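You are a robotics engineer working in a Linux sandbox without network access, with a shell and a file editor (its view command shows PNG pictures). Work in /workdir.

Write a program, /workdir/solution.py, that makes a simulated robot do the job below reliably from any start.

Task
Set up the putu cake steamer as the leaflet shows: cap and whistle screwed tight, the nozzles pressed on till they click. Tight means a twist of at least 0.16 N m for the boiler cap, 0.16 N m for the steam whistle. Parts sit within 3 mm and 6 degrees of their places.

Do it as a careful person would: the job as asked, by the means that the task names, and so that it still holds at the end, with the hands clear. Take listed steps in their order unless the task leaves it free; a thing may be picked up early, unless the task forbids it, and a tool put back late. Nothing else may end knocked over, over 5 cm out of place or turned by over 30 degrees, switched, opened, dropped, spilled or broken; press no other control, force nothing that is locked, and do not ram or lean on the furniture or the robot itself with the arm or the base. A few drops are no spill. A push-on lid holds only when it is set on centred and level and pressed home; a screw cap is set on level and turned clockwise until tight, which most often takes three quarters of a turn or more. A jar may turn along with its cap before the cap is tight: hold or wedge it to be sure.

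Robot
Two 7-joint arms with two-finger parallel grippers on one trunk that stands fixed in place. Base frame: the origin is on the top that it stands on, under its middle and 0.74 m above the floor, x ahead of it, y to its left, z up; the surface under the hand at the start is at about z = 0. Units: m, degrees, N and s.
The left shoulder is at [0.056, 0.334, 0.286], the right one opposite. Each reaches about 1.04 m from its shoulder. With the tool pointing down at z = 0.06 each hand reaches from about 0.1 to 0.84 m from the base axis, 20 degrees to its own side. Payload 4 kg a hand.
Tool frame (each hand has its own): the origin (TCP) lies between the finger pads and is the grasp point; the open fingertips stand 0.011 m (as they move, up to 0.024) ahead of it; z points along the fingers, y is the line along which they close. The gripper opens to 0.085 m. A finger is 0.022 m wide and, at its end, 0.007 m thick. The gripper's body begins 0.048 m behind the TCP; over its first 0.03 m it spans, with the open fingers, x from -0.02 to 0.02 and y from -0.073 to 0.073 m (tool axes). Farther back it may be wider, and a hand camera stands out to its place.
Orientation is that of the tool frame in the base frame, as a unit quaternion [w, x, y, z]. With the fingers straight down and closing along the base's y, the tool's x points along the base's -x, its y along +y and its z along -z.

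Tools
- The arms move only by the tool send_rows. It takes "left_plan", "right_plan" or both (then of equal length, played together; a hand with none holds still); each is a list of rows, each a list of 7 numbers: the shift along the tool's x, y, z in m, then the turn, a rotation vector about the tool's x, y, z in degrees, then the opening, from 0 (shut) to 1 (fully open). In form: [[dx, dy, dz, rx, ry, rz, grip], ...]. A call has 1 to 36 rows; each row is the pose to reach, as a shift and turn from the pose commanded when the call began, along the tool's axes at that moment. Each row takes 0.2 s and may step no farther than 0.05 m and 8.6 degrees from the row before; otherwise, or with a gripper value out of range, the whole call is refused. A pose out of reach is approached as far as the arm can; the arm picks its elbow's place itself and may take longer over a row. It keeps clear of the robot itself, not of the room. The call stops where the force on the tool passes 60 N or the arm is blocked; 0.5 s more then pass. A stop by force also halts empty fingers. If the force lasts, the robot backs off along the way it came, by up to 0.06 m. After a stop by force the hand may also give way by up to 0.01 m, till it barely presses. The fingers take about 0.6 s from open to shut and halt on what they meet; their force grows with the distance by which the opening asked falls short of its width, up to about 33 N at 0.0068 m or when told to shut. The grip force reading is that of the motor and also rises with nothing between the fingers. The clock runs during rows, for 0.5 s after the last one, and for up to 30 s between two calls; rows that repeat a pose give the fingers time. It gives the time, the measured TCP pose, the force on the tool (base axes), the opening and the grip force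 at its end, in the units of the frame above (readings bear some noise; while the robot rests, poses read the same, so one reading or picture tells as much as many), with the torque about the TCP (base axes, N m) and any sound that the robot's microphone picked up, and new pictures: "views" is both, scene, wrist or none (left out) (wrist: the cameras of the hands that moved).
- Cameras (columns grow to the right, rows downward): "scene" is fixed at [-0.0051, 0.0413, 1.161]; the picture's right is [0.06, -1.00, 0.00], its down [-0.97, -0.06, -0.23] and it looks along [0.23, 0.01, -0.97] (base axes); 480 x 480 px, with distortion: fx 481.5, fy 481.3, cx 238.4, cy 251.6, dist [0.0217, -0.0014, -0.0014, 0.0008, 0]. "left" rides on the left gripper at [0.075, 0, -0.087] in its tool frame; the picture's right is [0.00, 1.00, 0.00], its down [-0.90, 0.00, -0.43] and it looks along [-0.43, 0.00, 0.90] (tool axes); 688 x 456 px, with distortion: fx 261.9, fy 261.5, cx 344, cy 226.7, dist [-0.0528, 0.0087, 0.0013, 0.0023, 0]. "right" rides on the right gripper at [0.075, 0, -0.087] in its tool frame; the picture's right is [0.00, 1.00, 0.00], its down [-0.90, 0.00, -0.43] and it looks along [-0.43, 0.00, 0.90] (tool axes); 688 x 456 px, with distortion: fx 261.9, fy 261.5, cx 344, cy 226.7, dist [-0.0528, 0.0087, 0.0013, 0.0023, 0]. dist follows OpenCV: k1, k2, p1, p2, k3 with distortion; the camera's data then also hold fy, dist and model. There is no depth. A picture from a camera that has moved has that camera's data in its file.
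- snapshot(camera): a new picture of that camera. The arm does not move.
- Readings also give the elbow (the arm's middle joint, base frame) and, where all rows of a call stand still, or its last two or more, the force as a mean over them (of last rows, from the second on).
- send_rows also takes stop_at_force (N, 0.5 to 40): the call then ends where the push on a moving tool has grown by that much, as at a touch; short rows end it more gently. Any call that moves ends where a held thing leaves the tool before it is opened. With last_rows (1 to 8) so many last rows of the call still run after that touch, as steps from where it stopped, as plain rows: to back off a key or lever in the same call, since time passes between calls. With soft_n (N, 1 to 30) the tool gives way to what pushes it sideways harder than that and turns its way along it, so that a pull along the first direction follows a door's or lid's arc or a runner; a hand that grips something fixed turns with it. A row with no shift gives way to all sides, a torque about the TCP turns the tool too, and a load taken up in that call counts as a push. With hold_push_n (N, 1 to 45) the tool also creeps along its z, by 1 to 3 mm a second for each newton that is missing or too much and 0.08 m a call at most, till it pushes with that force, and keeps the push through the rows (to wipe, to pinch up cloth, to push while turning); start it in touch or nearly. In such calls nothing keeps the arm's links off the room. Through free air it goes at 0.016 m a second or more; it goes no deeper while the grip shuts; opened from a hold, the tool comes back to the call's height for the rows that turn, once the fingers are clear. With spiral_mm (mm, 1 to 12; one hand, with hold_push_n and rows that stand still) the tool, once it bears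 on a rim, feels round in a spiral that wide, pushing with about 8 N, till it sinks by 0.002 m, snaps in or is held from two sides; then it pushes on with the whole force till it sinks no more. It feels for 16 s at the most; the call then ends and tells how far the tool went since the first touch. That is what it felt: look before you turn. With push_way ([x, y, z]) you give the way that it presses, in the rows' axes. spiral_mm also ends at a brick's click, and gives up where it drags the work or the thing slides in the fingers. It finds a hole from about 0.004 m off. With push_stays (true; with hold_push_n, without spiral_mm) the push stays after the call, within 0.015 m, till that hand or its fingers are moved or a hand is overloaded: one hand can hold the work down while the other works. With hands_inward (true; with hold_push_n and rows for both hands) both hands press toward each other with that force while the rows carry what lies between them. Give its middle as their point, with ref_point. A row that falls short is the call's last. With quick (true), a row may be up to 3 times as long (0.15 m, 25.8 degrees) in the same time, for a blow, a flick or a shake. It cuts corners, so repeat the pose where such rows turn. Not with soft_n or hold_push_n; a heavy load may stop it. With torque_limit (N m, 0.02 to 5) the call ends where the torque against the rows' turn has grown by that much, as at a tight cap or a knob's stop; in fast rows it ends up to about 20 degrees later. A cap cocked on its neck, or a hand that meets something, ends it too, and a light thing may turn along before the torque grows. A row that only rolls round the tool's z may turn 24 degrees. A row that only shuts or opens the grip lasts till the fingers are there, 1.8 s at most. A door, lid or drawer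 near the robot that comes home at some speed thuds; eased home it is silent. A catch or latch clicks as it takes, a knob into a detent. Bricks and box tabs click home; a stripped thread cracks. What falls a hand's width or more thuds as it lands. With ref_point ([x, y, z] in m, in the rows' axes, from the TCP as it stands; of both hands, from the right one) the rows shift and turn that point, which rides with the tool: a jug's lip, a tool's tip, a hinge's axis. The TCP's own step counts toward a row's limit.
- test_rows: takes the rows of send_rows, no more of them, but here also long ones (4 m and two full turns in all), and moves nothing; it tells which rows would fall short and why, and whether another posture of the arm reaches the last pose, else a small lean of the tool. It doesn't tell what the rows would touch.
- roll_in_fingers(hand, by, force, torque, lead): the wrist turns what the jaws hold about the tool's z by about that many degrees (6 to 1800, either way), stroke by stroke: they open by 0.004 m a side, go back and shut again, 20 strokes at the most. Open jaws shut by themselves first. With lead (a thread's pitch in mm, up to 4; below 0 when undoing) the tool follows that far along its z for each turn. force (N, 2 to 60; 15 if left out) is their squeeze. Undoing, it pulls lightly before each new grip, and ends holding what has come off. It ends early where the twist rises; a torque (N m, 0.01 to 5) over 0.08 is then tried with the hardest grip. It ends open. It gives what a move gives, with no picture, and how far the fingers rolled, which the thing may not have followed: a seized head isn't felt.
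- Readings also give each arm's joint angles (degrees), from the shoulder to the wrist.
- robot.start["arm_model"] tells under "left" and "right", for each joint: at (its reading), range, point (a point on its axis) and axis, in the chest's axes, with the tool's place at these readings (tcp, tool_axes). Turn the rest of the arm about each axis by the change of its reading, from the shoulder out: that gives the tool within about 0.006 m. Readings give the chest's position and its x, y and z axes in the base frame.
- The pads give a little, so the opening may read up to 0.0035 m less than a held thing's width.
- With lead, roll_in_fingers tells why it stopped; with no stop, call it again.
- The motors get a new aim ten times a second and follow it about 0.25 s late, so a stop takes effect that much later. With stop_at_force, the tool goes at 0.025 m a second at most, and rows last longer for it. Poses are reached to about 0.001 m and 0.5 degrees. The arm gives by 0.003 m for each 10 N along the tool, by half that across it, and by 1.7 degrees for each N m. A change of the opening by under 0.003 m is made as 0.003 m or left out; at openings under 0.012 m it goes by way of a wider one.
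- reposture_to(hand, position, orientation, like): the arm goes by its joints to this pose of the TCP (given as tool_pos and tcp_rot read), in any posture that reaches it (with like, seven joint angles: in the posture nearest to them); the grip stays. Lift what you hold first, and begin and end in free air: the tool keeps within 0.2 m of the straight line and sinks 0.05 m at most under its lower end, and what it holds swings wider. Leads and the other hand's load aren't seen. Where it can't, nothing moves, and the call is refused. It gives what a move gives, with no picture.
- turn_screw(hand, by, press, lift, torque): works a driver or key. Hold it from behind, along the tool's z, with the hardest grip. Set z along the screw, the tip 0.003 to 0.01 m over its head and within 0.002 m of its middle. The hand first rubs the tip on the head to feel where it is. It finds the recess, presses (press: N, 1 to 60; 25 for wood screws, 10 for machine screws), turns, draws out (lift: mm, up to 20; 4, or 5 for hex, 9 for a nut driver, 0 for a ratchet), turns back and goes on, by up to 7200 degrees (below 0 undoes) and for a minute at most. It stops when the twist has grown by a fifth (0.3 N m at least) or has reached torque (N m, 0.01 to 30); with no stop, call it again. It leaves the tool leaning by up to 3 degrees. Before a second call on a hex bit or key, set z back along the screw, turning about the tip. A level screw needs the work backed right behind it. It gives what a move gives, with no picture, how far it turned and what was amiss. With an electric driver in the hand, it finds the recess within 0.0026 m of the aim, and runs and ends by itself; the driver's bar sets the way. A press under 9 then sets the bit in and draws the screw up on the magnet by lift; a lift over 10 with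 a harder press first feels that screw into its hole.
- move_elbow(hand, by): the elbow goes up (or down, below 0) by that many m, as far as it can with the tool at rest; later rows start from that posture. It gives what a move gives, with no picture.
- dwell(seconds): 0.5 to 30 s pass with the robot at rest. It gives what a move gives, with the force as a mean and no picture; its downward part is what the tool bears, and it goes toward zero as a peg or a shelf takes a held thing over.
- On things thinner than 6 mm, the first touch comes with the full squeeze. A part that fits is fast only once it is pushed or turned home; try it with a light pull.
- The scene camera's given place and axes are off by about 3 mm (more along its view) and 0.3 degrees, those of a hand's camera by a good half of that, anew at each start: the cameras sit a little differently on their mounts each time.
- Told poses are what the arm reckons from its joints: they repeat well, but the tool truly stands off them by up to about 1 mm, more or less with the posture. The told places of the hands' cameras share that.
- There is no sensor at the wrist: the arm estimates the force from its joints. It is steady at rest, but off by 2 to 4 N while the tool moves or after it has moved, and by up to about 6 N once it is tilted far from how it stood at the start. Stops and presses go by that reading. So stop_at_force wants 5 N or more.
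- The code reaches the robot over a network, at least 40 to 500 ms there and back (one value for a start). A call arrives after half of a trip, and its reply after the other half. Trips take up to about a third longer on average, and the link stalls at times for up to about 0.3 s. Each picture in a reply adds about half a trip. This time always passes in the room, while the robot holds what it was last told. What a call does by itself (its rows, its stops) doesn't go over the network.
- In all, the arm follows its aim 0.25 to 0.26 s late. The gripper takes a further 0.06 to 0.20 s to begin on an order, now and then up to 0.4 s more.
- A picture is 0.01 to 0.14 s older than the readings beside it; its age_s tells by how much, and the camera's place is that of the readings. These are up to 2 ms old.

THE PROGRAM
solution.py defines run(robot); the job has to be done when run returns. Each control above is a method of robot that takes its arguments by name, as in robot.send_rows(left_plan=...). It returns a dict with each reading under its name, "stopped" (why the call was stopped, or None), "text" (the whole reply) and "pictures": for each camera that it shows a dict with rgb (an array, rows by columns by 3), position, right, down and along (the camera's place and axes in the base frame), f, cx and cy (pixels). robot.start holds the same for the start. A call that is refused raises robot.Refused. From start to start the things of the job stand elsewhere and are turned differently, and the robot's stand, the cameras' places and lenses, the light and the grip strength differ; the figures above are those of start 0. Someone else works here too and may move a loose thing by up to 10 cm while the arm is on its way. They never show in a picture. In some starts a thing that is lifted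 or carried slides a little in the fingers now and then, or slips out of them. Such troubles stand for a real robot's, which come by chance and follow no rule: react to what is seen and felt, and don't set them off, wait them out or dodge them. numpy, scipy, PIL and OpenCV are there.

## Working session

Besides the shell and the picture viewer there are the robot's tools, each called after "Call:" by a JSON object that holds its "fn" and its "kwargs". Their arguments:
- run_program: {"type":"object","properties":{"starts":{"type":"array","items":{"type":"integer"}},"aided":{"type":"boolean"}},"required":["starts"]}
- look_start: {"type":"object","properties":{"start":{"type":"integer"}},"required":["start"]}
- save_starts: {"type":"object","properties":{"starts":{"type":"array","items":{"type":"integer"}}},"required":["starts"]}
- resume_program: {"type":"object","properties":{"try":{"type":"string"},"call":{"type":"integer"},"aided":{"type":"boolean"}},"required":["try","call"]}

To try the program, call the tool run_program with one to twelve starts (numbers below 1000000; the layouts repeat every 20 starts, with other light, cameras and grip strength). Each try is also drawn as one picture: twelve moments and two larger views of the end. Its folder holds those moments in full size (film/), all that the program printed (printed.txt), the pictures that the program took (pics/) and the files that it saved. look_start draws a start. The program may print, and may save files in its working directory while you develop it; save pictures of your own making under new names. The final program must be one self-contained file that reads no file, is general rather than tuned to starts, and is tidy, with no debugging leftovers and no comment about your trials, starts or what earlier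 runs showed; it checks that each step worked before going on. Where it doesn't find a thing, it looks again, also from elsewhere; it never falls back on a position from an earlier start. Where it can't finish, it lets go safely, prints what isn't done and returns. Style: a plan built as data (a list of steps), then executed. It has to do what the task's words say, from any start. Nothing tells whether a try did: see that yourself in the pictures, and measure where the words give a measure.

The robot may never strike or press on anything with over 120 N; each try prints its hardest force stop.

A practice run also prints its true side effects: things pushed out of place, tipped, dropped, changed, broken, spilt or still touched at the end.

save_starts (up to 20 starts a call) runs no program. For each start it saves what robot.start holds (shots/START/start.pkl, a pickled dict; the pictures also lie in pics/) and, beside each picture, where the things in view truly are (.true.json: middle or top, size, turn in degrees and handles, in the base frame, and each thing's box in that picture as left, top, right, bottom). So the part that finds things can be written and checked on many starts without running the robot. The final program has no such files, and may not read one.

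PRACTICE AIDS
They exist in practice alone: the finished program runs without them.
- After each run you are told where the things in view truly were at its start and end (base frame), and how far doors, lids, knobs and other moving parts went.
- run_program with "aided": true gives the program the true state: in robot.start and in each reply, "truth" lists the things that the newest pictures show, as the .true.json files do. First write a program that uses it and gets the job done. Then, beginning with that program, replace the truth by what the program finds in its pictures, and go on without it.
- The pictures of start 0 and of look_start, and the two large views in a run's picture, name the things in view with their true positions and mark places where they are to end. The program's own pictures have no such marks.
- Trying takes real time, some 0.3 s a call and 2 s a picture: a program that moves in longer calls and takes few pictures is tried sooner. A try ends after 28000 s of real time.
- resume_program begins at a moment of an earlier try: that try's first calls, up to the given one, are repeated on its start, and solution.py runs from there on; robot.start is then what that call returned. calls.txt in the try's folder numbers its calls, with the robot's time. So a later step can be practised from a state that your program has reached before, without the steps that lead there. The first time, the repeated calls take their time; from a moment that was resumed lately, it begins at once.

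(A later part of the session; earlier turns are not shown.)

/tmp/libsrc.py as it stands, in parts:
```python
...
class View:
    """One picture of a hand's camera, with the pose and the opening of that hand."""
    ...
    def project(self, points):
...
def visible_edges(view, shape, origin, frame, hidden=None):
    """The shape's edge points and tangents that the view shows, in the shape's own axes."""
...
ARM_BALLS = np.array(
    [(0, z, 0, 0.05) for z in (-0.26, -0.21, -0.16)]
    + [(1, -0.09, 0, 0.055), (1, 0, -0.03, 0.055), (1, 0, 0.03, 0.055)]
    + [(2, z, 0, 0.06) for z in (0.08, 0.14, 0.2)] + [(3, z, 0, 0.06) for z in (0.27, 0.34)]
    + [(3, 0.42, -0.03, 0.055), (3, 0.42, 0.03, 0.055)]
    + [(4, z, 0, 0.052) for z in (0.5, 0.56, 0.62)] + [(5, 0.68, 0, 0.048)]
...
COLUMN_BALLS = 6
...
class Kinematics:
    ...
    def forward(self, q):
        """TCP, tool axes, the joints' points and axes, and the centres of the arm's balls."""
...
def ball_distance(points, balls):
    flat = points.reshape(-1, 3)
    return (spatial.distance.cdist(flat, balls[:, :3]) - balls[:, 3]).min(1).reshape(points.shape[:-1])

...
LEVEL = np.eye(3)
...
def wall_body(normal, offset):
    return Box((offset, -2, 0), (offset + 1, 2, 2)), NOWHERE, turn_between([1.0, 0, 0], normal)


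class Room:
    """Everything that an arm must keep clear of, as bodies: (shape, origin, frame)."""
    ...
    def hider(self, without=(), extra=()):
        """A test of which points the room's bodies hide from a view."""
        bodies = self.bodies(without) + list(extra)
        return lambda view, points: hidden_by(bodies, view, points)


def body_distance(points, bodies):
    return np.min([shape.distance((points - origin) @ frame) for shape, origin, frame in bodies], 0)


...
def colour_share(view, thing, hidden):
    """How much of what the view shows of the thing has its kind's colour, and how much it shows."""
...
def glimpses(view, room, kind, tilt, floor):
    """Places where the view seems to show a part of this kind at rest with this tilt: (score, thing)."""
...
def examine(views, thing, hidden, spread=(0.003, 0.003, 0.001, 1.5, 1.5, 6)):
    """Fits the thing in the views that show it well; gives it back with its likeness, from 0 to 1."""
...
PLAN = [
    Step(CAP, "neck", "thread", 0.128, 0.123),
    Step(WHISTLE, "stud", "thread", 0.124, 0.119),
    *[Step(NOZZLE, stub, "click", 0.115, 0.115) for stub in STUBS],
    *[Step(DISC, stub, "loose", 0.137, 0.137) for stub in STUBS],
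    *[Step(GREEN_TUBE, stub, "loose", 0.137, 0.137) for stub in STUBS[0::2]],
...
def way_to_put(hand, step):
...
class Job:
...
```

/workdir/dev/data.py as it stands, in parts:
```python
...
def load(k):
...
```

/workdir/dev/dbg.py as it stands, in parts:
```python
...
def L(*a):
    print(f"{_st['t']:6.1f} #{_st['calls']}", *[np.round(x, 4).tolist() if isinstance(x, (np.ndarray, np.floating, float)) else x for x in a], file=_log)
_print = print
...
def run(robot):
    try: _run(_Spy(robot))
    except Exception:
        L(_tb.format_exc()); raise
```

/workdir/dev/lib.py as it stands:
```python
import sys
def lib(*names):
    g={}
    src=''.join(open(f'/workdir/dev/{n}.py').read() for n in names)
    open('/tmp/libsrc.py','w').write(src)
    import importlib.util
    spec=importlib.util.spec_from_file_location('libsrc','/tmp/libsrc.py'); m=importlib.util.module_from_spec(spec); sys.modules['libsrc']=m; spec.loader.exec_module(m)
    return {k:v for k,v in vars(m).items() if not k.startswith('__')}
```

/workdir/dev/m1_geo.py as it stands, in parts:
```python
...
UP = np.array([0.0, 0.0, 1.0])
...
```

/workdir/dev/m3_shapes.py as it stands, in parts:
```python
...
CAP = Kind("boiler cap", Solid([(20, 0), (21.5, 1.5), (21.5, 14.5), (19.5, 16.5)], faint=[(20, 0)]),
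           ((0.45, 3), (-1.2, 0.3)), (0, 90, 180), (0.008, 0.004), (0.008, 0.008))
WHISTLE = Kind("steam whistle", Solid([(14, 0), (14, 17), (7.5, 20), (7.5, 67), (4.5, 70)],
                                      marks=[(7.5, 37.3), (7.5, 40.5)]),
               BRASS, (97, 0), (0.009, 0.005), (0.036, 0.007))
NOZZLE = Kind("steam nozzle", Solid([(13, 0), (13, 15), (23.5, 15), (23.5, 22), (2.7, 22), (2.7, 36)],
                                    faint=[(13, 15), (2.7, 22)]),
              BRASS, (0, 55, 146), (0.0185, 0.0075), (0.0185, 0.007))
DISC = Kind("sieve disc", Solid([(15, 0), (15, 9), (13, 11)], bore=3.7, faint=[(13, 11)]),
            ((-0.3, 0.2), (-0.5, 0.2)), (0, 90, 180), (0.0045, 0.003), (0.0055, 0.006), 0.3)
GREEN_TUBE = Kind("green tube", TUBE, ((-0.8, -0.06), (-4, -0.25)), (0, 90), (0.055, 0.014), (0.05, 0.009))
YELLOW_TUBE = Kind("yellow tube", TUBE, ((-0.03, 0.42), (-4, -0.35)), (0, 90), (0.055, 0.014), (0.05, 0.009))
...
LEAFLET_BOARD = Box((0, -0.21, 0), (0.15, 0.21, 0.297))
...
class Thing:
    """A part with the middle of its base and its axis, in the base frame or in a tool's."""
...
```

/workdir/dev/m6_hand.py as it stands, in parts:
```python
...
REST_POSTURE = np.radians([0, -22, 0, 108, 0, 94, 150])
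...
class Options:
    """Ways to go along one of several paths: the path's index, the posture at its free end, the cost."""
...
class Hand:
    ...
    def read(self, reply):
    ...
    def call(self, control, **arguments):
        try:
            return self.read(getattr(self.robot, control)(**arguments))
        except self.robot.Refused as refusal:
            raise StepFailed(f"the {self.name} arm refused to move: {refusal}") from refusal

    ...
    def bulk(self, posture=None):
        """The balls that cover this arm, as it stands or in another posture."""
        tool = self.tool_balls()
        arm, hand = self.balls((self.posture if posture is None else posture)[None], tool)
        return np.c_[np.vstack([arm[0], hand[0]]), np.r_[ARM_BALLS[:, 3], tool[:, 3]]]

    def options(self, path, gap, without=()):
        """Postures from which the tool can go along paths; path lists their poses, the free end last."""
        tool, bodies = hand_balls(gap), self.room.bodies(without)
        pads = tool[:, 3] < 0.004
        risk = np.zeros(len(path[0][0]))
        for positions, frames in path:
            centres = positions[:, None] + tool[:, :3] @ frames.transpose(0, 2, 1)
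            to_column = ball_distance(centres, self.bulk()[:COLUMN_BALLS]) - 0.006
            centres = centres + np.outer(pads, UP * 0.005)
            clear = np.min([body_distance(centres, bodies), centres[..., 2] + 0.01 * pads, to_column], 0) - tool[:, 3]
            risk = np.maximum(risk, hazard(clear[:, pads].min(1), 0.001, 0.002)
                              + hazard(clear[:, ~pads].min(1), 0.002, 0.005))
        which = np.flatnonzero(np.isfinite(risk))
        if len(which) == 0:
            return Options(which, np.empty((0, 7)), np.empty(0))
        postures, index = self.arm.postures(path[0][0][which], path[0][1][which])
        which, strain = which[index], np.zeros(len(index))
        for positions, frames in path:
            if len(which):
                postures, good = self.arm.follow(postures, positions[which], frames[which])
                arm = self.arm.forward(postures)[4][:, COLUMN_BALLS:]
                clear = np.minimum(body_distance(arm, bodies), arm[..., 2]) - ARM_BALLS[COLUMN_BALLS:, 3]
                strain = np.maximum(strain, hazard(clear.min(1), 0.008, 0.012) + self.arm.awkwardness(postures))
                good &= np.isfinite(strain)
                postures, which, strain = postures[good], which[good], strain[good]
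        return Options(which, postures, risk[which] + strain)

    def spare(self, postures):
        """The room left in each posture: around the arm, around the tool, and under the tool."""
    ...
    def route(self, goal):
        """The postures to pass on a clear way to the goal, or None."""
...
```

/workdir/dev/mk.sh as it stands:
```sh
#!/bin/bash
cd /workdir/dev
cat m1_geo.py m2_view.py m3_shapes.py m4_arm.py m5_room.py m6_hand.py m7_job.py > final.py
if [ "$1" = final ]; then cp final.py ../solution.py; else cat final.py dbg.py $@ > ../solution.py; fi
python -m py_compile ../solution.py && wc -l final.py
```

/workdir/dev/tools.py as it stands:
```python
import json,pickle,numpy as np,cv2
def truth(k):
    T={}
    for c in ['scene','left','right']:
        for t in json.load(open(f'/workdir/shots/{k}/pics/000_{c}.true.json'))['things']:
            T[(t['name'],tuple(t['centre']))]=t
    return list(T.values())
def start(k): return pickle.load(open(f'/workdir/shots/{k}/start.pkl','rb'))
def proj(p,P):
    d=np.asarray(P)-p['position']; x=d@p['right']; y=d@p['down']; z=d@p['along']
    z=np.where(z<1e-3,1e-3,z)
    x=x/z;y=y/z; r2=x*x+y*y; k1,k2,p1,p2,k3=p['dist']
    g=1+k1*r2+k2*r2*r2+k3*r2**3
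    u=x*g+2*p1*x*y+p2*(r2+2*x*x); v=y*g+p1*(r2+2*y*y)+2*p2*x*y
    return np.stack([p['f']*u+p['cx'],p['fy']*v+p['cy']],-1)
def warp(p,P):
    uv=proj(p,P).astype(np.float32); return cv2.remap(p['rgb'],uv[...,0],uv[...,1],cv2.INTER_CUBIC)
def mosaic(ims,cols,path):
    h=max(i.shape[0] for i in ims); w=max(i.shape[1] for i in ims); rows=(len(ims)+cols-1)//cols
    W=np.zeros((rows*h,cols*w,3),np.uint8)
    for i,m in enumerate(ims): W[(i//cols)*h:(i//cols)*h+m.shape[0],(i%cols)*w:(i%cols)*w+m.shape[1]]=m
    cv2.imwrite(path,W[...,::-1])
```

View /workdir/start0/pics/000_scene.png

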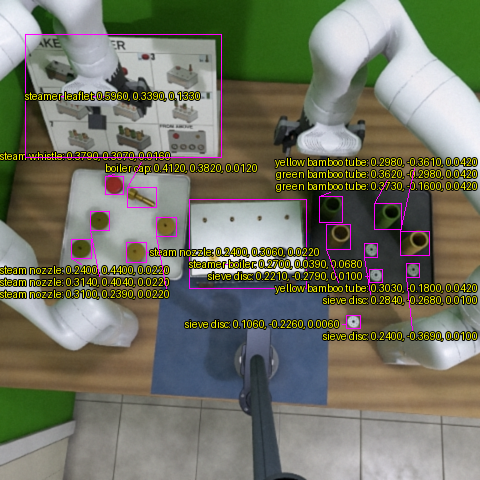

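```bash
cd /workdir/dev; python - <<'E'
s=open('m6_hand.py').read()
s=s.replace("""        pads = tool[:, 3] < 0.004
        risk = np.zeros(len(path[0][0]))
""","""        pads = tool[:, 3] < 0.004
        other = self.other.bulk(REST_POSTURE) + [0, 0, 0, 0.04]
        robot = np.vstack([self.bulk()[:COLUMN_BALLS] + [0, 0, 0, 0.006], other])
        risk = np.zeros(len(path[0][0]))
""")
s=s.replace("""            to_column = ball_distance(centres, self.bulk()[:COLUMN_BALLS]) - 0.006
            centres = centres + np.outer(pads, UP * 0.005)
            clear = np.min([body_distance(centres, bodies), centres[..., 2] + 0.01 * pads, to_column], 0) - tool[:, 3]
""","""            centres = centres + np.outer(pads, UP * 0.005)
            clear = np.min([body_distance(centres, bodies), ball_distance(centres, robot),
                            centres[..., 2] + 0.01 * pads], 0) - tool[:, 3]
""")
s=s.replace("""                clear = np.minimum(body_distance(arm, bodies), arm[..., 2]) - ARM_BALLS[COLUMN_BALLS:, 3]
""","""                clear = np.min([body_distance(arm, bodies), ball_distance(arm, other), arm[..., 2]], 0)
                clear -= ARM_BALLS[COLUMN_BALLS:, 3]
""")
s=s.replace("""        return Options(which, postures, risk[which] + strain)
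""","""        across = np.maximum(-np.sign(self.arm.shoulder[1]) * path[0][0][which, 1], 0)
        return Options(which, postures, risk[which] + strain + (across / 0.2) ** 2)
""")
open('m6_hand.py','w').write(s)
E
./mk.sh; export OMP_NUM_THREADS=1; (python fake.py 0 1 2 3 4 5 6 7 8 9 > /tmp/f1.txt 2>&1 &  python fake.py 10 11 12 13 14 15 16 17 18 19 > /tmp/f2.txt 2>&1; wait); cat /tmp/f1.txt /tmp/f2.txt
```

```text
1595 final.py
0 11s  cap:l2/0 turn:l1 stle:l6/32>-65 turn:l1 zzle:l2/-14 zzle:l3/-28 zzle:l2/-14 zzle:l3/-28 disc:r3/12 disc:r3/24 disc:r4/35 disc:r6/-14 tube:r2/0 tube:r2/0 tube:r2/0 tube:r3/-14
1 12s  cap:l2/0 turn:l1 stle:l5/-40>57 turn:l1 zzle:l3/-14 zzle:l2/-14 zzle:l3/-28 zzle:l2/-14 disc:r3/24 disc:r3/12 disc:r3/24 disc:r5/45 tube:r2/0 tube:r2/-14 tube:r2/0 tube:r2/0
2 13s  cap:l3/-14 turn:l1 stle:l13/-8S stle:r6/-32>65 turn:r1 zzle:l3/24 zzle:l2/0 zzle:l3/-28 zzle:l4/-28 disc:r2/12 disc:r3/-14 disc:r3/-28 disc:r4/-28 tube:r2/-14 tube:r2/0 tube:r2/-14 tube:r2/0
3 11s  cap:l6/-28 turn:l1 stle:NONE[[0.4, 0.18]] turn:r1 zzle:l3/-28 zzle:l2/-14 zzle:l2/0 zzle:l4/-28 disc:r3/12 disc:r3/12 disc:r6/45 disc:r2/12 tube:r2/0 tube:r2/0 tube:r2/0 tube:r2/0
4 12s  cap:l2/12 turn:r1 stle:l6/-32>65!R2 turn:r1 zzle:l2/0 zzle:l3/-14 zzle:l3/-28 zzle:l2/0 disc:r3/12 disc:r7/45 disc:r3/24 disc:r3/12 tube:r2/0 tube:r2/-14 tube:r2/0 tube:r2/0
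5 13s  cap:l2/0 turn:l1 stle:l5/56>-41!R1!R2 turn:l1 zzle:l2/12 zzle:l3/-28 zzle:l2/-14 zzle:l2/-14 disc:l2/0 disc:r3/24 disc:r4/-28 disc:r3/-14 tube:r3/0 tube:r3/-14 tube:l2/0 tube:r3/12
6 12s  cap:l3/-14 turn:r1 stle:l6/-32>65!R2 turn:r1 zzle:l2/0 zzle:l3/-28 zzle:l2/-14 zzle:l3/-28 disc:r2/12 disc:r3/24 disc:r4/-28 disc:r6/45 tube:r2/0 tube:r2/0 tube:r2/0 tube:r3/-14
7 12s  cap:l2/0 turn:r1 stle:l12/-16S stle:l6/-32>65 turn:r1 zzle:l2/12 zzle:l3/24 zzle:l3/24 zzle:l3/-28 disc:r3/24 disc:r3/-28 disc:r6/45 disc:r3/12 tube:r2/0 tube:r2/-14 tube:r2/-14 tube:r4/-28
8 14s  cap:l2/0 turn:r1 stle:l13/-8S stle:r6/-40>57 turn:r1 zzle:l2/0 zzle:l2/12 zzle:l3/-28 zzle:l2/0 disc:r5/35 disc:r5/45 disc:r3/12 disc:r3/12 tube:r2/0 tube:r2/0 tube:r2/0 tube:r2/0
9 12s  cap:l2/-14 turn:l1 stle:l5/-32>65 turn:r1 zzle:l2/12 zzle:l3/24 zzle:l3/-14 zzle:l3/-14 disc:l2/0 disc:l3/-14 disc:l4/-28 disc:r4/24 tube:r2/0 tube:r3/12 tube:r3/12 tube:r3/0
10 12s  cap:l2/0 turn:l1 stle:l8/0>-97 turn:l1 zzle:l3/-28 zzle:l2/0 zzle:l2/-14 zzle:l2/0 disc:r3/24 disc:r3/12 disc:r3/12 disc:r5/-14 tube:r2/-14 tube:r2/-14 tube:r2/0 tube:r2/-14
11 12s  cap:l2/-14 turn:l1 stle:l8/32>-65 turn:r1 zzle:l2/-14 zzle:l3/-14 zzle:l2/-14 zzle:l3/-14 disc:l2/0 disc:r3/12 disc:r3/24 disc:r4/35 tube:l3/0 tube:r2/0 tube:r2/0 tube:r3/-14
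12 11s  cap:l2/0 turn:l1 stle:l6/40>-57 turn:r1 zzle:l2/-14 zzle:l3/-28 zzle:l2/-14 zzle:l2/0 disc:r4/12 disc:r4/-28 disc:r2/0 disc:r8/45 tube:l3/0 tube:r2/0 tube:r2/0 tube:r2/0
13 11s  cap:l2/-14 turn:l1 stle:l5/-40>57 turn:r1 zzle:l3/24 zzle:l2/24 zzle:l3/-28 zzle:l3/-14 disc:r6/24 disc:r4/24 disc:r6/45 disc:r6/24 tube:l3/0 tube:r2/0 tube:r2/0 tube:r2/0
14 13s  cap:l3/-14 turn:l1 stle:r7/-16>81!R2 turn:l2 zzle:l3/-14 zzle:l3/-14 zzle:l2/0 zzle:l4/-28 disc:r3/24 disc:r3/-14 disc:r7/35 disc:absent tube:r2/12 tube:r2/0 tube:r2/0 tube:r2/0
15 13s  cap:l3/-14 turn:l1 stle:r10/0>97 turn:r1 zzle:l3/24 zzle:l2/0 zzle:l3/-28 zzle:l4/-28 disc:r3/12 disc:r6/35 disc:r12/55 disc:absent tube:r2/0 tube:r2/0 tube:r2/-14 tube:r2/0
16 13s  cap:l4/-28 turn:r1 stle:r15/16S stle:r6/-24>73 turn:r1 zzle:r2/0 zzle:r3/-14 zzle:l5/-28 zzle:l4/12 disc:r3/12 disc:r3/-28 disc:r3/-14 disc:r3/-14 tube:r2/0 tube:r2/0 tube:r2/0 tube:r2/0
17 12s  cap:l3/-14 turn:l1 stle:l12/-8S stle:r6/-24>73 turn:r1 zzle:l3/12 zzle:l3/24 zzle:l2/0 zzle:l4/-28 disc:r4/35 disc:r5/45 disc:r4/24 disc:r6/45 tube:r2/12 tube:r2/0 tube:r2/0 tube:r2/-14
18 12s  cap:l2/12 turn:l1 stle:l6/-32>65!R2 turn:r1 zzle:l3/-14 zzle:l2/0 zzle:l3/-28 zzle:l3/0 disc:r7/0 disc:r4/-28 disc:r6/35 disc:r3/12 tube:r2/0 tube:r2/-14 tube:r2/0 tube:r2/0
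19 13s  cap:l2/-14 turn:l1 stle:r7/24>-73 turn:r1 zzle:l2/12 zzle:l2/12 zzle:l3/-14 zzle:l4/-28 disc:r3/12 disc:r2/0 disc:r3/-28 disc:absent tube:r2/0 tube:r2/0 tube:r2/0 tube:r2/0
```

Call:
{"fn": "run_program", "kwargs": {"starts": [0], "aided": true}}

```text
start 0: the program crashed; ended at 5 s after 2 calls; force stops 0; side effects: none; picture: runs/014_start0/film.png
truly, at the start (base frame, m): steamer boiler middle [0.27, 0.039, 0.068], turned 96.0 degrees; sieve disc middle [0.106, -0.226, 0.006], turned 60.0 degrees; green bamboo tube middle [0.373, -0.16, 0.042], turned -9.0 degrees; sieve disc middle [0.221, -0.279, 0.01], turned -135.0 degrees; yellow bamboo tube middle [0.303, -0.18, 0.042], turned 23.0 degrees; sieve disc middle [0.284, -0.268, 0.01], turned -177.0 degrees; green bamboo tube middle [0.362, -0.298, 0.042], turned 113.0 degrees; sieve disc middle [0.24, -0.369, 0.01], turned -180.0 degrees; yellow bamboo tube middle [0.298, -0.361, 0.042], turned -174.0 degrees; boiler cap middle [0.412, 0.382, 0.012], turned 109.0 degrees; steam whistle middle [0.379, 0.307, 0.016], turned -112.0 degrees; steam nozzle middle [0.24, 0.44, 0.022], turned 180.0 degrees; steam nozzle middle [0.314, 0.404, 0.022], turned 81.0 degrees; steam nozzle middle [0.24, 0.306, 0.022], turned -180.0 degrees; steam nozzle middle [0.31, 0.239, 0.022], turned -180.0 degrees; steamer leaflet middle [0.596, 0.339, 0.133], turned -88.0 degrees
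truly, at the end (base frame, m): steamer boiler middle [0.27, 0.039, 0.068], turned 96.0 degrees; sieve disc middle [0.106, -0.226, 0.006], turned 60.0 degrees; green bamboo tube middle [0.373, -0.16, 0.042], turned -9.0 degrees; sieve disc middle [0.221, -0.279, 0.01], turned -135.0 degrees; yellow bamboo tube middle [0.303, -0.18, 0.042], turned 23.0 degrees; sieve disc middle [0.284, -0.268, 0.01], turned -177.0 degrees; green bamboo tube middle [0.362, -0.298, 0.042], turned 113.0 degrees; sieve disc middle [0.24, -0.369, 0.01], turned -180.0 degrees; yellow bamboo tube middle [0.298, -0.361, 0.042], turned -174.0 degrees; boiler cap middle [0.412, 0.382, 0.012], turned 109.0 degrees; steam whistle middle [0.379, 0.307, 0.016], turned -112.0 degrees; steam nozzle middle [0.24, 0.44, 0.022], turned 180.0 degrees; steam nozzle middle [0.314, 0.404, 0.022], turned 81.0 degrees; steam nozzle middle [0.24, 0.306, 0.022], turned -180.0 degrees; steam nozzle middle [0.31, 0.239, 0.022], turned -180.0 degrees; steamer leaflet middle [0.596, 0.339, 0.133], turned -88.0 degrees
Traceback (most recent call last):
  File "solution.py", line 1662, in run
    try: _run(_Spy(robot))
         ~~~~^^^^^^^^^^^^^
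  File "solution.py", line 1587, in run
    job.survey()
    ~~~~~~~~~~^^
  File "solution.py", line 1629, in g
    try: r = f(*a, **k)
             ~^^^^^^^^^
  File "solution.py", line 1313, in survey
    shots += filter(None, map(self.look_from, LOOKOUTS))
  File "solution.py", line 1306, in look_from
    return way.hand, way.hand.look()
                     ~~~~~~~~~~~~~^^
  File "solution.py", line 1629, in g
    try: r = f(*a, **k)
             ~^^^^^^^^^
  File "solution.py", line 945, in look
    reply = self.call("snapshot", camera=self.name)
  File "solution.py", line 940, in call
    return self.read(getattr(self.robot, control)(**arguments))
           ~~~~~~~~~^^^^^^^^^^^^^^^^^^^^^^^^^^^^^^^^^^^^^^^^^^^
  File "solution.py", line 928, in read
    self.position = np.array(reply[self.name + "_tool_pos"])
                             ~~~~~^^^^^^^^^^^^^^^^^^^^^^^^^
KeyError: 'left_tool_pos'
```

```bash
cd /workdir/dev; python - <<'E'
s=open('m6_hand.py').read()
s=s.replace("""        reply = self.call("snapshot", camera=self.name)
        return View(reply["pictures"][self.name], self.gap, self.mount)
""","""        return View(self.robot.snapshot(camera=self.name)["pictures"][self.name], self.gap, self.mount)
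""")
open('m6_hand.py','w').write(s)
s=open('dbg.py').read()
s=s.replace("L(_tb.format_exc()); raise","L(_tb.format_exc()); _print('CRASH', _tb.format_exc()[-300:])")
open('dbg.py','w').write(s)
E
./mk.sh; cat ../runs/014_start0/log.txt | head; cat ../runs/014_start0/calls.txt
```

```text
1594 final.py
   4.4 #1     repo l  [0.4211, 0.3153, 0.2836] F [-0.4, 0.3, -1.1] g 0.0851 q [-2, 14, -1, 96, -4, 77, 148] 
   4.4 #2 Traceback (most recent call last):
  File "solution.py", line 1662, in run
    try: _run(_Spy(robot))
         ~~~~^^^^^^^^^^^^^
  File "solution.py", line 1587, in run
    job.survey()
    ~~~~~~~~~~^^
  File "solution.py", line 1629, in g
    try: r = f(*a, **k)
1 4.4 s reposture_to
2 4.9 s snapshot
```

Call:
{"fn": "run_program", "kwargs": {"starts": [0], "aided": true}}

```text
start 0: the program ran to its end; ended at 270 s after 82 calls; force stops 0; side effects: putu whistle is still touched; picture: runs/015_start0/film.png
truly, at the start (base frame, m): steamer boiler middle [0.27, 0.039, 0.068], turned 96.0 degrees; sieve disc middle [0.106, -0.226, 0.006], turned 60.0 degrees; green bamboo tube middle [0.373, -0.16, 0.042], turned -9.0 degrees; sieve disc middle [0.221, -0.279, 0.01], turned -135.0 degrees; yellow bamboo tube middle [0.303, -0.18, 0.042], turned 23.0 degrees; sieve disc middle [0.284, -0.268, 0.01], turned -177.0 degrees; green bamboo tube middle [0.362, -0.298, 0.042], turned 113.0 degrees; sieve disc middle [0.24, -0.369, 0.01], turned -180.0 degrees; yellow bamboo tube middle [0.298, -0.361, 0.042], turned -174.0 degrees; boiler cap middle [0.412, 0.382, 0.012], turned 109.0 degrees; steam whistle middle [0.379, 0.307, 0.016], turned -112.0 degrees; steam nozzle middle [0.24, 0.44, 0.022], turned 180.0 degrees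; steam nozzle middle [0.314, 0.404, 0.022], turned 81.0 degrees; steam nozzle middle [0.24, 0.306, 0.022], turned -180.0 degrees; steam nozzle middle [0.31, 0.239, 0.022], turned -180.0 degrees; steamer leaflet middle [0.596, 0.339, 0.133], turned -88.0 degrees
truly, at the end (base frame, m): steamer boiler middle [0.27, 0.039, 0.068], turned 96.0 degrees; sieve disc middle [0.106, -0.226, 0.006], turned 60.0 degrees; green bamboo tube middle [0.373, -0.16, 0.042], turned -9.0 degrees; sieve disc middle [0.221, -0.279, 0.01], turned -135.0 degrees; yellow bamboo tube middle [0.303, -0.18, 0.042], turned 23.0 degrees; sieve disc middle [0.284, -0.268, 0.01], turned -177.0 degrees; green bamboo tube middle [0.362, -0.298, 0.042], turned 113.0 degrees; sieve disc middle [0.24, -0.369, 0.01], turned -180.0 degrees; yellow bamboo tube middle [0.298, -0.361, 0.042], turned -174.0 degrees; boiler cap middle [0.232, -0.04, 0.131], turned -12.0 degrees; steam whistle middle [0.377, 0.308, 0.151], turned -174.0 degrees; steam nozzle middle [0.24, 0.44, 0.022], turned -180.0 degrees; steam nozzle middle [0.314, 0.404, 0.022], turned 81.0 degrees; steam nozzle middle [0.24, 0.306, 0.022], turned -180.0 degrees; steam nozzle middle [0.31, 0.239, 0.022], turned -180.0 degrees; white tray middle [0.315, 0.34, 0.007], turned -90.0 degrees
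the left arm refused to move: it found no way there; nothing moved; trying again
the left arm refused to move: it found no way there; nothing moved; trying again
the left arm refused to move: it found no way there; nothing moved; trying again
the left arm refused to move: it found no way there; nothing moved; trying again
the left arm refused to move: it found no way there; nothing moved; trying again
the left arm refused to move: it found no way there; nothing moved; trying again
the left arm refused to move: it found no way there; nothing moved; trying again
the left arm refused to move: it found no way there; nothing moved; trying again
Giving up: the steam whistle on the stud failed 8 times.
CRASH                 orientation=to_quaternion(frame), like=np.degrees(posture).tolist())
  File "solution.py", line 942, in call
    raise StepFailed(f"the {self.name} arm refused to move: {refusal}") from refusal
<run_path>.StepFailed: the left arm refused to move: it found no way there; nothing moved
```

```bash
cd /workdir/runs/015_start0; cut -c1-230 log.txt | head -150
```

```text
   4.4 #1     repo l  [0.4211, 0.3153, 0.2836] F [-0.4, 0.3, -1.1] g 0.0851 q [-2, 14, -1, 96, -4, 77, 148] 
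   4.4 #2 look 1 left
   7.2 #3     repo l  [0.2906, 0.3055, 0.2533] F [0.9, -0.1, 0.5] g 0.0851 q [-3, -2, -2, 119, -5, 69, 147] 
   7.2 #4 look 2 left
   9.6 #5     repo r  [0.3885, -0.0408, 0.2831] F [2.4, -1.0, 2.1] g 0.0851 q [37, 22, 1, 84, -7, 79, 125] 
   9.6 #6 look 3 right
  13.0 #7     repo r  [0.4206, -0.3161, 0.2734] F [1.8, 2.3, 0.8] g 0.0851 q [-1, 14, 1, 97, -5, 75, 148] 
  13.0 #8 look 4 right
  15.9 #9     repo r  [0.2605, -0.3151, 0.2434] F [3.7, -0.9, -0.3] g 0.0851 q [-2, -5, 0, 125, -4, 67, 150] 
  15.9 #10 look 5 right
  15.9 #10 survey cpu 27.1 13 things [[-0.52, -0.05, 1.44, -0.12, 0.01, 0.08], [0.17, -0.89, -0.44, 0.0, 0.1, -0.05]]
  15.9 #10 way left cost 2.6 yaw 180 lean 0 [0.4122, 0.3807, 0.0295]  boiler cap o=[412.1, 380.7, 3.5] a=[0.011, 0.002, 1.0] TRUE err=[0.2, -1.3, -0.2] tilt=0 yaw=109.0 cpu 0.6
  45.6 #11     repo r  [0.2158, -0.3287, 0.3881] F [2.3, -1.4, 0.0] g 0.0851 q [2, -22, 1, 108, 0, 94, 149] 
  46.9 #12     send l  [0.291, 0.3056, 0.2534] F [1.0, 0.0, 0.2] g 0.0612 q [-3, -2, -2, 119, -5, 69, 147] 
  54.0 #13     repo l  [0.4117, 0.3813, 0.1243] F [0.0, -0.8, -0.7] g 0.0612 q [16, 24, 32, 120, -19, 42, 28] 
  54.0 #14 look 6 left
  54.0 #14   examine boiler cap [0.412, 0.381] 0.42
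  54.0 #14   examine steam nozzle [0.314, 0.404] 0.55
  54.0 #14 way left cost 1.2 yaw 180 lean 0 [0.4118, 0.3814, 0.029]  boiler cap o=[411.8, 381.3, 3.0] a=[-0.01, 0.005, 1.0] TRUE err=[-0.2, -0.6, -0.7] tilt=0 yaw=109.0 cpu 0.5
  56.7 #15     send l  [0.4117, 0.3812, 0.1244] F [0.0, -0.9, -0.9] g 0.0612 q [16, 24, 32, 120, -19, 42, 28] 
  61.8 #16     send l {'stop_at_force': 8} [0.4117, 0.3809, 0.0283] F [0.9, 1.6, 1.1] g 0.0612 q [7, 36, 21, 124, -30, 25, 38] 
  63.8 #17     send l  [0.4118, 0.3813, 0.0287] F [0.4, 1.4, 0.5] g 0.0428 q [7, 36, 21, 124, -30, 25, 38] 
  65.7 #18     send l  [0.4111, 0.3809, 0.124] F [-0.4, 2.1, -0.6] g 0.0428 q [16, 24, 33, 120, -19, 42, 28] 
  65.7 #18 took boiler cap o=[0.2, -0.0, 25.7] a=[-0.016, -0.0, -1.0]
  65.7 #18 way left cost 1.0 yaw 60 lean -1 [0.2323, -0.0408, 0.1538]    cpu 0.1
  67.2 #19     repo l  [0.4121, 0.3811, 0.1643] F [-1.8, 0.9, -2.8] g 0.0428 q [19, 19, 35, 116, -14, 49, 24] 
  70.4 #20     repo l  [0.2521, -0.0073, 0.204] F [0.0, 0.6, 0.0] g 0.0428 q [61, 18, 1, 106, 0, 57, 60] 
  70.4 #21 look 7 left
  70.4 #21 held boiler cap o=[0.3, 0.0, 24.8] a=[-0.019, 0.0, -1.0] TRUE err=[0.1, -0.4, -1.0] tilt=1 yaw=-12.0 cpu 0.1
  70.4 #21 boiler [269.7359, 38.405, -0.0033] 95.5 sup 0.65 216 TRUE err=[-0.3, -0.6, -0.0] tilt=0 yaw=96.0
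  70.4 #21 aim offset [0.0354, 0.0649, 0.0]
  70.4 #21 way left cost 0.1 yaw 60 lean -1 [0.2321, -0.0407, 0.1528]    cpu 0.0
  72.7 #22     send l  [0.2316, -0.0403, 0.204] F [1.2, 1.5, -1.6] g 0.0428 q [65, 20, 0, 102, 1, 58, 54] 
  74.1 #23     send l  [0.2329, -0.0404, 0.1656] F [1.5, 0.3, 1.2] g 0.0428 q [66, 23, 1, 105, 1, 52, 54] 
  75.4 #24     send l  [0.2318, -0.0405, 0.1656] F [2.2, -2.3, 0.5] g 0.0428 q [66, 23, 1, 105, 1, 52, 54] 
  78.2 #25     send l {'stop_at_force': 6} [0.2322, -0.0403, 0.1522] F [1.3, 1.3, -0.4] g 0.0425 q [66, 25, 1, 106, 1, 50, 54] {'stopped': "stopped in row 9 (left hand): the force on the tool changed by as much as was asked; the c
  79.4 #26     send l  [0.2322, -0.0403, 0.1522] F [1.4, 1.4, -0.5] g 0.0605 q [66, 25, 1, 106, 1, 50, 54] 
  81.3 #27     send l  [0.232, -0.0403, 0.2475] F [0.4, -0.7, -1.2] g 0.0605 q [65, 17, 0, 97, 1, 66, 54] 
  81.3 #28 look 8 left
  81.3 #28 boiler [269.5334, 37.7485, -0.0943] 95.61 sup 0.68 283 TRUE err=[-0.5, -1.3, -0.1] tilt=0 yaw=96.0
  81.3 #28   examine boiler cap [0.232, -0.041] 0.61
  81.3 #28 check ok [-0.0074, -0.0212, 0.0088] 2.4 TRUE err=[0.1, -1.3, 0.2] tilt=0 yaw=-13.0
  81.3 #28 way left cost 0.9 yaw 75 lean 0 [0.2321, -0.0413, 0.1539]  boiler cap o=[232.1, -41.3, 127.9] a=[0.0, 0.0, 1.0] TRUE err=[0.1, -1.3, 0.2] tilt=0 yaw=-13.0 cpu 0.2
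  83.2 #29     send l  [0.2319, -0.0404, 0.2473] F [0.6, -0.6, -1.3] g 0.0605 q [65, 17, 0, 97, 1, 66, 54] 
  85.0 #30     repo l  [0.2323, -0.041, 0.2493] F [0.6, -1.1, -0.9] g 0.0605 q [72, 17, 9, 98, -3, 66, 43] 
  85.0 #31 look 9 left
  85.0 #31 boiler [269.4907, 37.8996, -0.1681] 95.55 sup 0.68 324 TRUE err=[-0.5, -1.1, -0.2] tilt=0 yaw=96.0
  85.0 #31   examine boiler cap [0.232, -0.041] 0.58
  85.0 #31 check ok [-0.0892, -0.2049, 0.1678] 2.3 TRUE err=[-0.1, -1.3, 0.2] tilt=0 yaw=-13.0
  85.0 #31 way left cost 0.3 yaw 75 lean 0 [0.2317, -0.0416, 0.154]  boiler cap o=[231.7, -41.6, 128.0] a=[0.0, 0.0, 1.0] TRUE err=[-0.3, -1.6, 0.3] tilt=0 yaw=-13.0 cpu 0.2
  87.1 #32     send l  [0.2313, -0.0419, 0.2483] F [2.4, 0.1, -0.1] g 0.0605 q [72, 17, 9, 98, -3, 65, 43] 
  88.4 #33     send l  [0.2323, -0.0419, 0.2493] F [0.4, -0.4, -2.2] g 0.0605 q [72, 17, 9, 97, -3, 66, 43] 
  89.7 #34     send l  [0.2311, -0.0409, 0.2491] F [2.2, 0.4, -2.6] g 0.0605 q [72, 17, 9, 98, -3, 66, 43] 
  94.8 #35     send l {'stop_at_force': 8} [0.232, -0.0422, 0.1533] F [0.7, 0.2, 0.2] g 0.0605 q [70, 24, 7, 107, -4, 49, 44] 
 103.2 #36     roll l {'by': 120} [0.2308, -0.0386, 0.1534] F [0.9, 0.2, -0.5] g 0.0641 q [36, 30, -42, 106, 25, 53, 136] {'fingers rolled': 120.0, 'strokes': 2}
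 107.4 #37     send l  [0.2321, -0.0419, 0.1537] F [1.2, 1.3, 1.2] g 0.0641 q [57, 25, -10, 107, 6, 49, 35] 
 116.1 #38     roll l {'by': 120} [0.2315, -0.0396, 0.1533] F [2.3, -0.8, -0.3] g 0.0641 q [30, 34, -52, 106, 32, 56, 129] {'fingers rolled': 120.0, 'strokes': 2}
 120.4 #39     send l  [0.2316, -0.0418, 0.1536] F [-0.3, -1.1, 0.2] g 0.0641 q [50, 26, -20, 106, 12, 50, 29] 
 128.8 #40     roll l {'by': 120} [0.2311, -0.0392, 0.1533] F [-0.9, -0.8, 0.2] g 0.0641 q [27, 37, -57, 106, 36, 58, 125] {'fingers rolled': 120.0, 'strokes': 2}
 132.9 #41     send l  [0.2324, -0.0419, 0.1527] F [0.9, 0.0, -2.9] g 0.0641 q [46, 27, -26, 106, 15, 50, 26] 
 141.4 #42     roll l {'by': 120} [0.2312, -0.0394, 0.152] F [0.8, -1.0, -0.4] g 0.0641 q [26, 38, -60, 106, 38, 59, 123] {'fingers rolled': 120.0, 'strokes': 2}
 145.7 #43     send l  [0.2314, -0.042, 0.1524] F [2.3, 2.3, -1.3] g 0.0641 q [46, 28, -28, 106, 16, 51, 24] 
 154.1 #44     roll l {'by': 120} [0.231, -0.0392, 0.152] F [0.2, 0.2, -0.6] g 0.0641 q [26, 39, -61, 106, 40, 60, 122] {'fingers rolled': 120.0, 'strokes': 2}
 158.4 #45     send l  [0.2317, -0.0417, 0.1525] F [0.0, 0.6, -1.6] g 0.0641 q [44, 28, -29, 106, 17, 51, 24] 
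 166.9 #46     roll l {'by': 120} [0.2318, -0.0397, 0.1519] F [-1.0, 0.3, -0.3] g 0.0641 q [25, 39, -62, 106, 40, 60, 122] {'fingers rolled': 120.0, 'strokes': 2}
 171.0 #47     send l  [0.2319, -0.0414, 0.1518] F [0.2, 1.0, 0.5] g 0.0641 q [44, 28, -29, 106, 17, 50, 24] 
 179.7 #48     roll l {'by': 120} [0.2316, -0.0394, 0.1515] F [1.9, -0.4, -0.1] g 0.0641 q [25, 39, -62, 106, 40, 60, 122] {'fingers rolled': 120.0, 'strokes': 2}
 183.8 #49     send l  [0.2322, -0.0428, 0.1512] F [-0.7, -0.6, 0.5] g 0.0641 q [44, 28, -29, 106, 18, 51, 23] 
 192.2 #50     roll l {'by': 120} [0.2307, -0.0388, 0.1505] F [1.9, -1.4, -1.1] g 0.0641 q [26, 39, -62, 106, 40, 60, 122] {'fingers rolled': 120.0, 'strokes': 2}
 196.5 #51     send l  [0.2319, -0.0415, 0.1505] F [0.6, 0.9, -0.4] g 0.0641 q [44, 28, -29, 106, 17, 50, 23] 
 204.9 #52     roll l {'by': 120} [0.2315, -0.0396, 0.1501] F [-0.2, -0.7, -2.8] g 0.0635 q [26, 39, -61, 106, 40, 60, 122] {'fingers rolled': 120.0, 'strokes': 2}
 209.0 #53     send l  [0.2324, -0.0425, 0.1508] F [-0.2, -0.9, -0.1] g 0.0635 q [44, 28, -29, 106, 18, 50, 23] 
 221.6 #54     roll l {'by': 120} [0.2315, -0.0425, 0.151] F [1.0, 1.4, -1.3] g 0.0632 q [43, 28, -32, 106, 19, 50, 30] {'stopped': 'the twist at the wrist rose to the torque asked for', 'fingers rolled': 2.0, 'strokes': 2}
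 223.5 #55     send l  [0.2314, -0.0416, 0.2465] F [-1.9, 0.9, -1.4] g 0.0632 q [39, 21, -35, 97, 13, 66, 35] 
 223.5 #56 look 10 left
 223.5 #56 boiler [269.5863, 37.5117, -0.2424] 95.5 sup 0.69 324 TRUE err=[-0.4, -1.5, -0.2] tilt=0 yaw=96.0
 223.5 #56   examine boiler cap [0.232, -0.041] 0.61
 223.5 #56 check ok [-0.0225, -0.0256, 0.0155] 2.0 TRUE err=[-0.0, -1.5, 0.0] tilt=0 yaw=-12.0
 223.5 #56 DONE boiler cap on the neck
 225.6 #57     send l  [0.2313, -0.0416, 0.246] F [-2.1, 0.7, -1.5] g 0.0851 q [39, 21, -35, 97, 13, 66, 35] 
 228.3 #58     repo l  [0.3098, 0.2959, 0.2837] F [0.7, -0.6, -1.9] g 0.0851 q [6, -12, 0, 122, -2, 62, 10] 
 228.3 #59 look 11 left
 232.1 #60     repo l  [0.186, 0.3012, 0.2535] F [2.8, 1.2, 0.1] g 0.0851 q [6, -30, 1, 137, -3, 66, 26] 
 232.1 #61 look 12 left
 236.9 #62     repo r  [0.3643, -0.0539, 0.2756] F [-0.9, -2.4, 2.4] g 0.0851 q [31, 18, 1, 93, -16, 74, 110] 
 236.9 #63 look 13 right
 236.9 #63 way left cost 5.8 yaw -111 lean 32 [0.3769, 0.3068, 0.0331]  steam whistle o=[391.1, 344.0, 19.7] a=[-0.354, -0.927, -0.12] TRUE err=[1.7, 3.5, 0.5] tilt=97 yaw=-171.0 cpu 0.6
 242.4 #64     repo r  [0.2152, -0.3289, 0.3881] F [1.8, 1.8, 2.0] g 0.0851 q [2, -22, 1, 108, 0, 94, 109] 
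 243.9 #65     send l  [0.186, 0.3012, 0.2534] F [2.5, 1.1, -0.2] g 0.0331 q [6, -30, 1, 137, -3, 66, 26] 
 251.3 #66     repo l  [0.3764, 0.307, 0.1282] F [2.2, -1.5, -1.7] g 0.0331 q [15, 26, -25, 129, -126, -54, 29] 
 251.3 #67 look 14 left
 251.3 #67   examine steam whistle [0.377, 0.307] 0.39
 251.3 #67   examine steam nozzle [0.314, 0.403] 0.5
 251.3 #67   examine steam nozzle [0.24, 0.439] 0.44
 251.3 #67 way left cost 4.3 yaw -111 lean 32 [0.3749, 0.3022, 0.0327]  steam whistle o=[389.5, 339.3, 18.1] a=[-0.364, -0.927, -0.087] TRUE err=[-0.2, -1.1, 0.0] tilt=97 yaw=-171.0 cpu 0.6
 253.9 #68     send l  [0.3761, 0.3015, 0.1274] F [0.3, 0.9, -1.1] g 0.0331 q [16, 27, -26, 128, -126, -55, 28] 
 255.2 #69     send l  [0.3749, 0.3028, 0.1278] F [-1.0, -1.0, -0.2] g 0.0331 q [15, 26, -26, 129, -126, -54, 29] 
 260.4 #70     send l {'stop_at_force': 8} [0.3746, 0.3023, 0.0327] F [1.2, 0.0, -0.3] g 0.0331 q [21, 42, -19, 132, -108, -46, 6] 
 261.7 #71     send l  [0.3748, 0.3023, 0.0331] F [1.0, -0.6, 0.7] g 0.0157 q [22, 42, -19, 132, -108, -47, 6] 
 263.6 #72     send l  [0.3741, 0.3022, 0.128] F [-0.6, -1.1, -1.8] g 0.0157 q [16, 27, -26, 129, -126, -55, 28] 
 263.6 #72 took steam whistle o=[25.6, 0.0, 34.0] a=[-0.888, -0.0, -0.461]
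 263.6 #72 way left cost 3.5 yaw -126 lean -63 [0.2285, 0.1227, 0.1621]    cpu 0.0
 265.4 #73     repo l  [0.3742, 0.3023, 0.1684] F [0.3, -2.7, -4.5] g 0.0157 q [13, 21, -28, 126, -132, -59, 37] 
 265.4 #73 REFUSED reposture_to it found no way there; nothing moved
 265.4 #73 FAIL put the left arm refused to move: it found no way there; nothing moved
 265.4 #73 way left cost 3.5 yaw -126 lean -63 [0.2285, 0.1227, 0.1621]    cpu 0.0
 265.4 #73 REFUSED reposture_to it found no way there; nothing moved
 265.4 #73 FAIL put the left arm refused to move: it found no way there; nothing moved
 265.4 #73 way left cost 3.5 yaw -126 lean -63 [0.2285, 0.1227, 0.1621]    cpu 0.0
 265.4 #73 REFUSED reposture_to it found no way there; nothing moved
 265.4 #73 FAIL put the left arm refused to move: it found no way there; nothing moved
 265.4 #73 way left cost 3.5 yaw -126 lean -63 [0.2285, 0.1227, 0.1621]    cpu 0.0
 265.4 #73 REFUSED reposture_to it found no way there; nothing moved
 265.4 #73 FAIL put the left arm refused to move: it found no way there; nothing moved
 265.4 #73 way left cost 3.5 yaw -126 lean -63 [0.2285, 0.1227, 0.1621]    cpu 0.0
 265.4 #73 REFUSED reposture_to it found no way there; nothing moved
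 265.4 #73 FAIL put the left arm refused to move: it found no way there; nothing moved
 265.4 #73 way left cost 3.5 yaw -126 lean -63 [0.2285, 0.1227, 0.1621]    cpu 0.0
 265.4 #73 REFUSED reposture_to it found no way there; nothing moved
 265.4 #73 FAIL put the left arm refused to move: it found no way there; nothing moved
 265.4 #73 way left cost 3.5 yaw -126 lean -63 [0.2285, 0.1227, 0.1621]    cpu 0.0
 265.4 #73 REFUSED reposture_to it found no way there; nothing moved
 265.4 #73 FAIL put the left arm refused to move: it found no way there; nothing moved
 265.4 #73 way left cost 3.5 yaw -126 lean -63 [0.2285, 0.1227, 0.1621]    cpu 0.0
 265.4 #73 REFUSED reposture_to it found no way there; nothing moved
 265.4 #73 FAIL put the left arm refused to move: it found no way there; nothing moved
 265.4 #73 FAIL fit the steam whistle on the stud failed 8 times
 265.4 #73 REFUSED reposture_to it found no way there; nothing moved
 265.4 #73 Traceback (most recent call last):
  File "solution.py", line 940, in call
    return self.read(getattr(self.robot, control)(**arguments))
                     ~~~~~~~~~~~~~~~~~~~~~~~~~~~~^^^^^^^^^^^^^
  File "solution.py", line 1610, in g
    try: rep = f(**kw)
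               ~^^^^^^
           ~~~~~~~~~~~~^^
Refused: it found no way there; nothing moved

The above exception was the direct cause of the following exception:

Traceback (most recent call last):
  File "solution.py", line 1661, in run
    try: _run(_Spy(robot))
         ~~~~^^^^^^^^^^^^^
  File "solution.py", line 1593, in run
    hand.rest()
```

```bash
cd /workdir/dev; cat > rv.py <<'E'
"""Rebuild the state of a run at a saved view."""
from lib import lib
globals().update(lib('final'))
import pickle,numpy as np,cv2,glob,time
from tools import *
np.set_printoptions(precision=3,suppress=True,linewidth=200)
KN={k.name:k for k in (CAP,WHISTLE,NOZZLE,DISC,GREEN_TUBE,YELLOW_TUBE)}
def rd(run): return glob.glob(f'/workdir/runs/{run:03d}_start*')[0] if isinstance(run,int) else glob.glob(f'/workdir/runs/{run}*')[0]
def lv(run,n): return pickle.load(open(f'{rd(run)}/v{n:03d}.pkl','rb'))
def th(t): return Thing(KN[t[0]],t[1],t[2])
def room_of(d,room=None):
    room=room or Room(); room.boiler=d['boiler']; room.trays=d['trays']; room.loose=[th(t) for t in d['loose']]
    room.stacks={s:[(KN[k],z) for k,z in v] for s,v in d['stacks'].items()}; room.leaflet=(LEAFLET_BOARD,*d['leaflet'])
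    room.walls={'left':wall_body(LEVEL[1],d['walls']['left']),'back':wall_body(LEVEL[0],d['walls']['back'])}
    return room
def view_of(d,mount=None): return View(d['pic'],d['gap'],d['mount'] if mount is None else mount)
class R:
    def __init__(s,k): s.start=start(k%20)
def job_of(d,k=0):
    job=Job(R(k)); room_of(d,job.room)
    for h in job.hands: set_q(h,np.degrees(REST_POSTURE))
    return job
def set_q(h,q):
    h.posture=np.radians(q); h.position,h.frame=(a[0] for a in h.arm.forward(h.posture[None])[:2])
def draw(v,bodies,centre,half=45,scale=5,hidden=None):
    c=v.project(np.array(centre)); M=np.array([[scale,0,(half-c[0])*scale],[0,scale,(half-c[1])*scale]])
    im=cv2.warpAffine(v.rgb,M,(2*half*scale,)*2,flags=cv2.INTER_CUBIC); im=np.clip(im,0,255).astype(np.uint8)
    for sh,o,f in bodies:
        p,t=visible_edges(v,sh,o,f,hidden)
        if len(p):
            for q in v.project(o+p@f.T): cv2.circle(im,tuple(np.round((q-c+half)*scale).astype(int).tolist()),1,(255,0,255),-1)
    return im
E
cat > /tmp/a.py <<'E'
import sys; sys.path.insert(0,'/workdir/dev')
from rv import *
d=lv(15,14); job=job_of(d); h=job.hands[0]; print(d['walls'],d['leaflet'][0],[t[0] for t in d['trays']])
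job.room.loose=[t for t in job.room.loose if t.kind is not WHISTLE]
h.gap=0.0157; h.held=Thing(WHISTLE,np.array([25.6,0,34])/1000,np.array([-0.888,0,-0.461])); set_q(h,[13, 21, -28, 126, -132, -59, 37])
w=way_to_put(h,PLAN[1]); print(np.degrees(w.posture),w.position)
for goal in (w.posture,np.r_[REST_POSTURE[:6],h.posture[6]]):
  r=h.route(goal); print(np.degrees(r))
  Q=np.linspace(h.posture,r[0],11); P=h.arm.forward(Q)[0]; print(np.c_[P,np.degrees(Q[:,4:]),np.array(h.spare(Q)).T])
print(start(0)['arm_model']['left']['range'])
# whistle in the survey
V=[view_of(lv(15,n),lv(15,6)['mount']) for n in (1,2)]+[View(start(0)['pictures']['left'],0.085,lv(15,6)['mount'])]
room=room_of(lv(15,6)); t=th([t for t in d['loose'] if 'whis' in t[0]][0])
for v in V:
    print([(round(s,2),x.middle) for s,x in glimpses(v,room,WHISTLE,97,0.002)], examine([v],t,room.hider())[1], colour_share(v,t,room.hider()))
print(examine(V,t,room.hider())[1])
mosaic([draw(v,[t.body],t.middle,50,4) for v in V],3,'/tmp/a.png')
E
python /tmp/a.py
```

```text
{'left': np.float64(0.6410000000000002), 'back': np.float64(0.7350000000000003)} [0.504 0.334 0.   ] [array([ 0.316,  0.34 , -0.   ]), array([ 0.313, -0.268,  0.   ])]
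[ -1.311  30.513  -0.237 128.559 -46.261  76.227 -17.018] [0.229 0.123 0.162]
[[ -1.272  24.287  -0.178 126.613 -45.157  81.971 -22.942]
 [ -1.311  30.513  -0.237 128.559 -46.261  76.227 -17.018]]
[[   0.372    0.303    0.165 -132.     -59.      37.       0.181    0.094    0.131]
 [   0.43     0.266    0.15  -123.316  -44.903   31.006    0.176    0.088    0.117]
 [   0.473    0.225    0.144 -114.631  -30.806   25.012    0.174    0.051    0.108]
 [   0.499    0.181    0.146 -105.947  -16.709   19.018    0.176    0.026    0.105]
 [   0.504    0.14     0.15   -97.263   -2.612   13.023    0.177    0.022    0.107]
 [   0.488    0.104    0.157  -88.579   11.485    7.029    0.177    0.041    0.111]
 [   0.454    0.078    0.165  -79.894   25.582    1.035    0.176    0.081    0.116]
 [   0.406    0.065    0.177  -71.21    39.679   -4.959    0.176    0.057    0.125]
 [   0.347    0.067    0.193  -62.526   53.776  -10.953    0.179    0.025    0.139]
 [   0.284    0.084    0.217  -53.841   67.874  -16.947    0.188    0.041    0.163]
 [   0.223    0.115    0.252  -45.157   81.971  -22.942    0.206    0.071    0.198]]
[[  0. -22.   0. 108.   0.  94.  37.]]
[[   0.372    0.303    0.165 -132.     -59.      37.       0.181    0.094    0.131]
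 [   0.469    0.251    0.196 -118.8    -43.7     37.       0.206    0.077    0.163]
 [   0.535    0.193    0.253 -105.6    -28.4     37.       0.201    0.039    0.22 ]
 [   0.563    0.137    0.317  -92.4    -13.1     37.       0.198    0.046    0.283]
 [   0.554    0.091    0.37   -79.2      2.2     37.       0.197    0.106    0.333]
 [   0.519    0.066    0.401  -66.      17.5     37.       0.198    0.162    0.362]
 [   0.469    0.067    0.407  -52.8     32.8     37.       0.2      0.2      0.367]
 [   0.412    0.1      0.396  -39.6     48.1     37.       0.2      0.228    0.359]
 [   0.354    0.161    0.382  -26.4     63.4     37.       0.2      0.227    0.349]
 [   0.29     0.242    0.376  -13.2     78.7     37.       0.198    0.158    0.336]
 [   0.216    0.329    0.388    0.      94.      37.       0.195    0.088    0.34 ]]
[[-175.0, 175.0], [-126.0, 126.0], [-175.0, 175.0], [2.0, 145.0], [-175.0, 175.0], [-117.0, 117.0], [-175.0, 175.0]]
[(np.float32(0.29), array([0.38 , 0.308, 0.016]))] 0.14992215774020234 (0.4931506849315068, 1.0)
[(np.float32(0.38), array([0.38 , 0.31 , 0.016])), (np.float32(0.22), array([0.386, 0.328, 0.016])), (np.float32(0.16), array([0.4  , 0.356, 0.016]))] 0.19815660378027208 (0.5761589403973509, 1.0)
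[(np.float32(0.26), array([ 0.374, -0.106,  0.012])), (np.float32(0.32), array([ 0.374, -0.086,  0.012])), (np.float32(0.36), array([ 0.384, -0.106,  0.012]))] 0.10076491393332712 (0.2808988764044944, 1.0)
0.156640394011718
```

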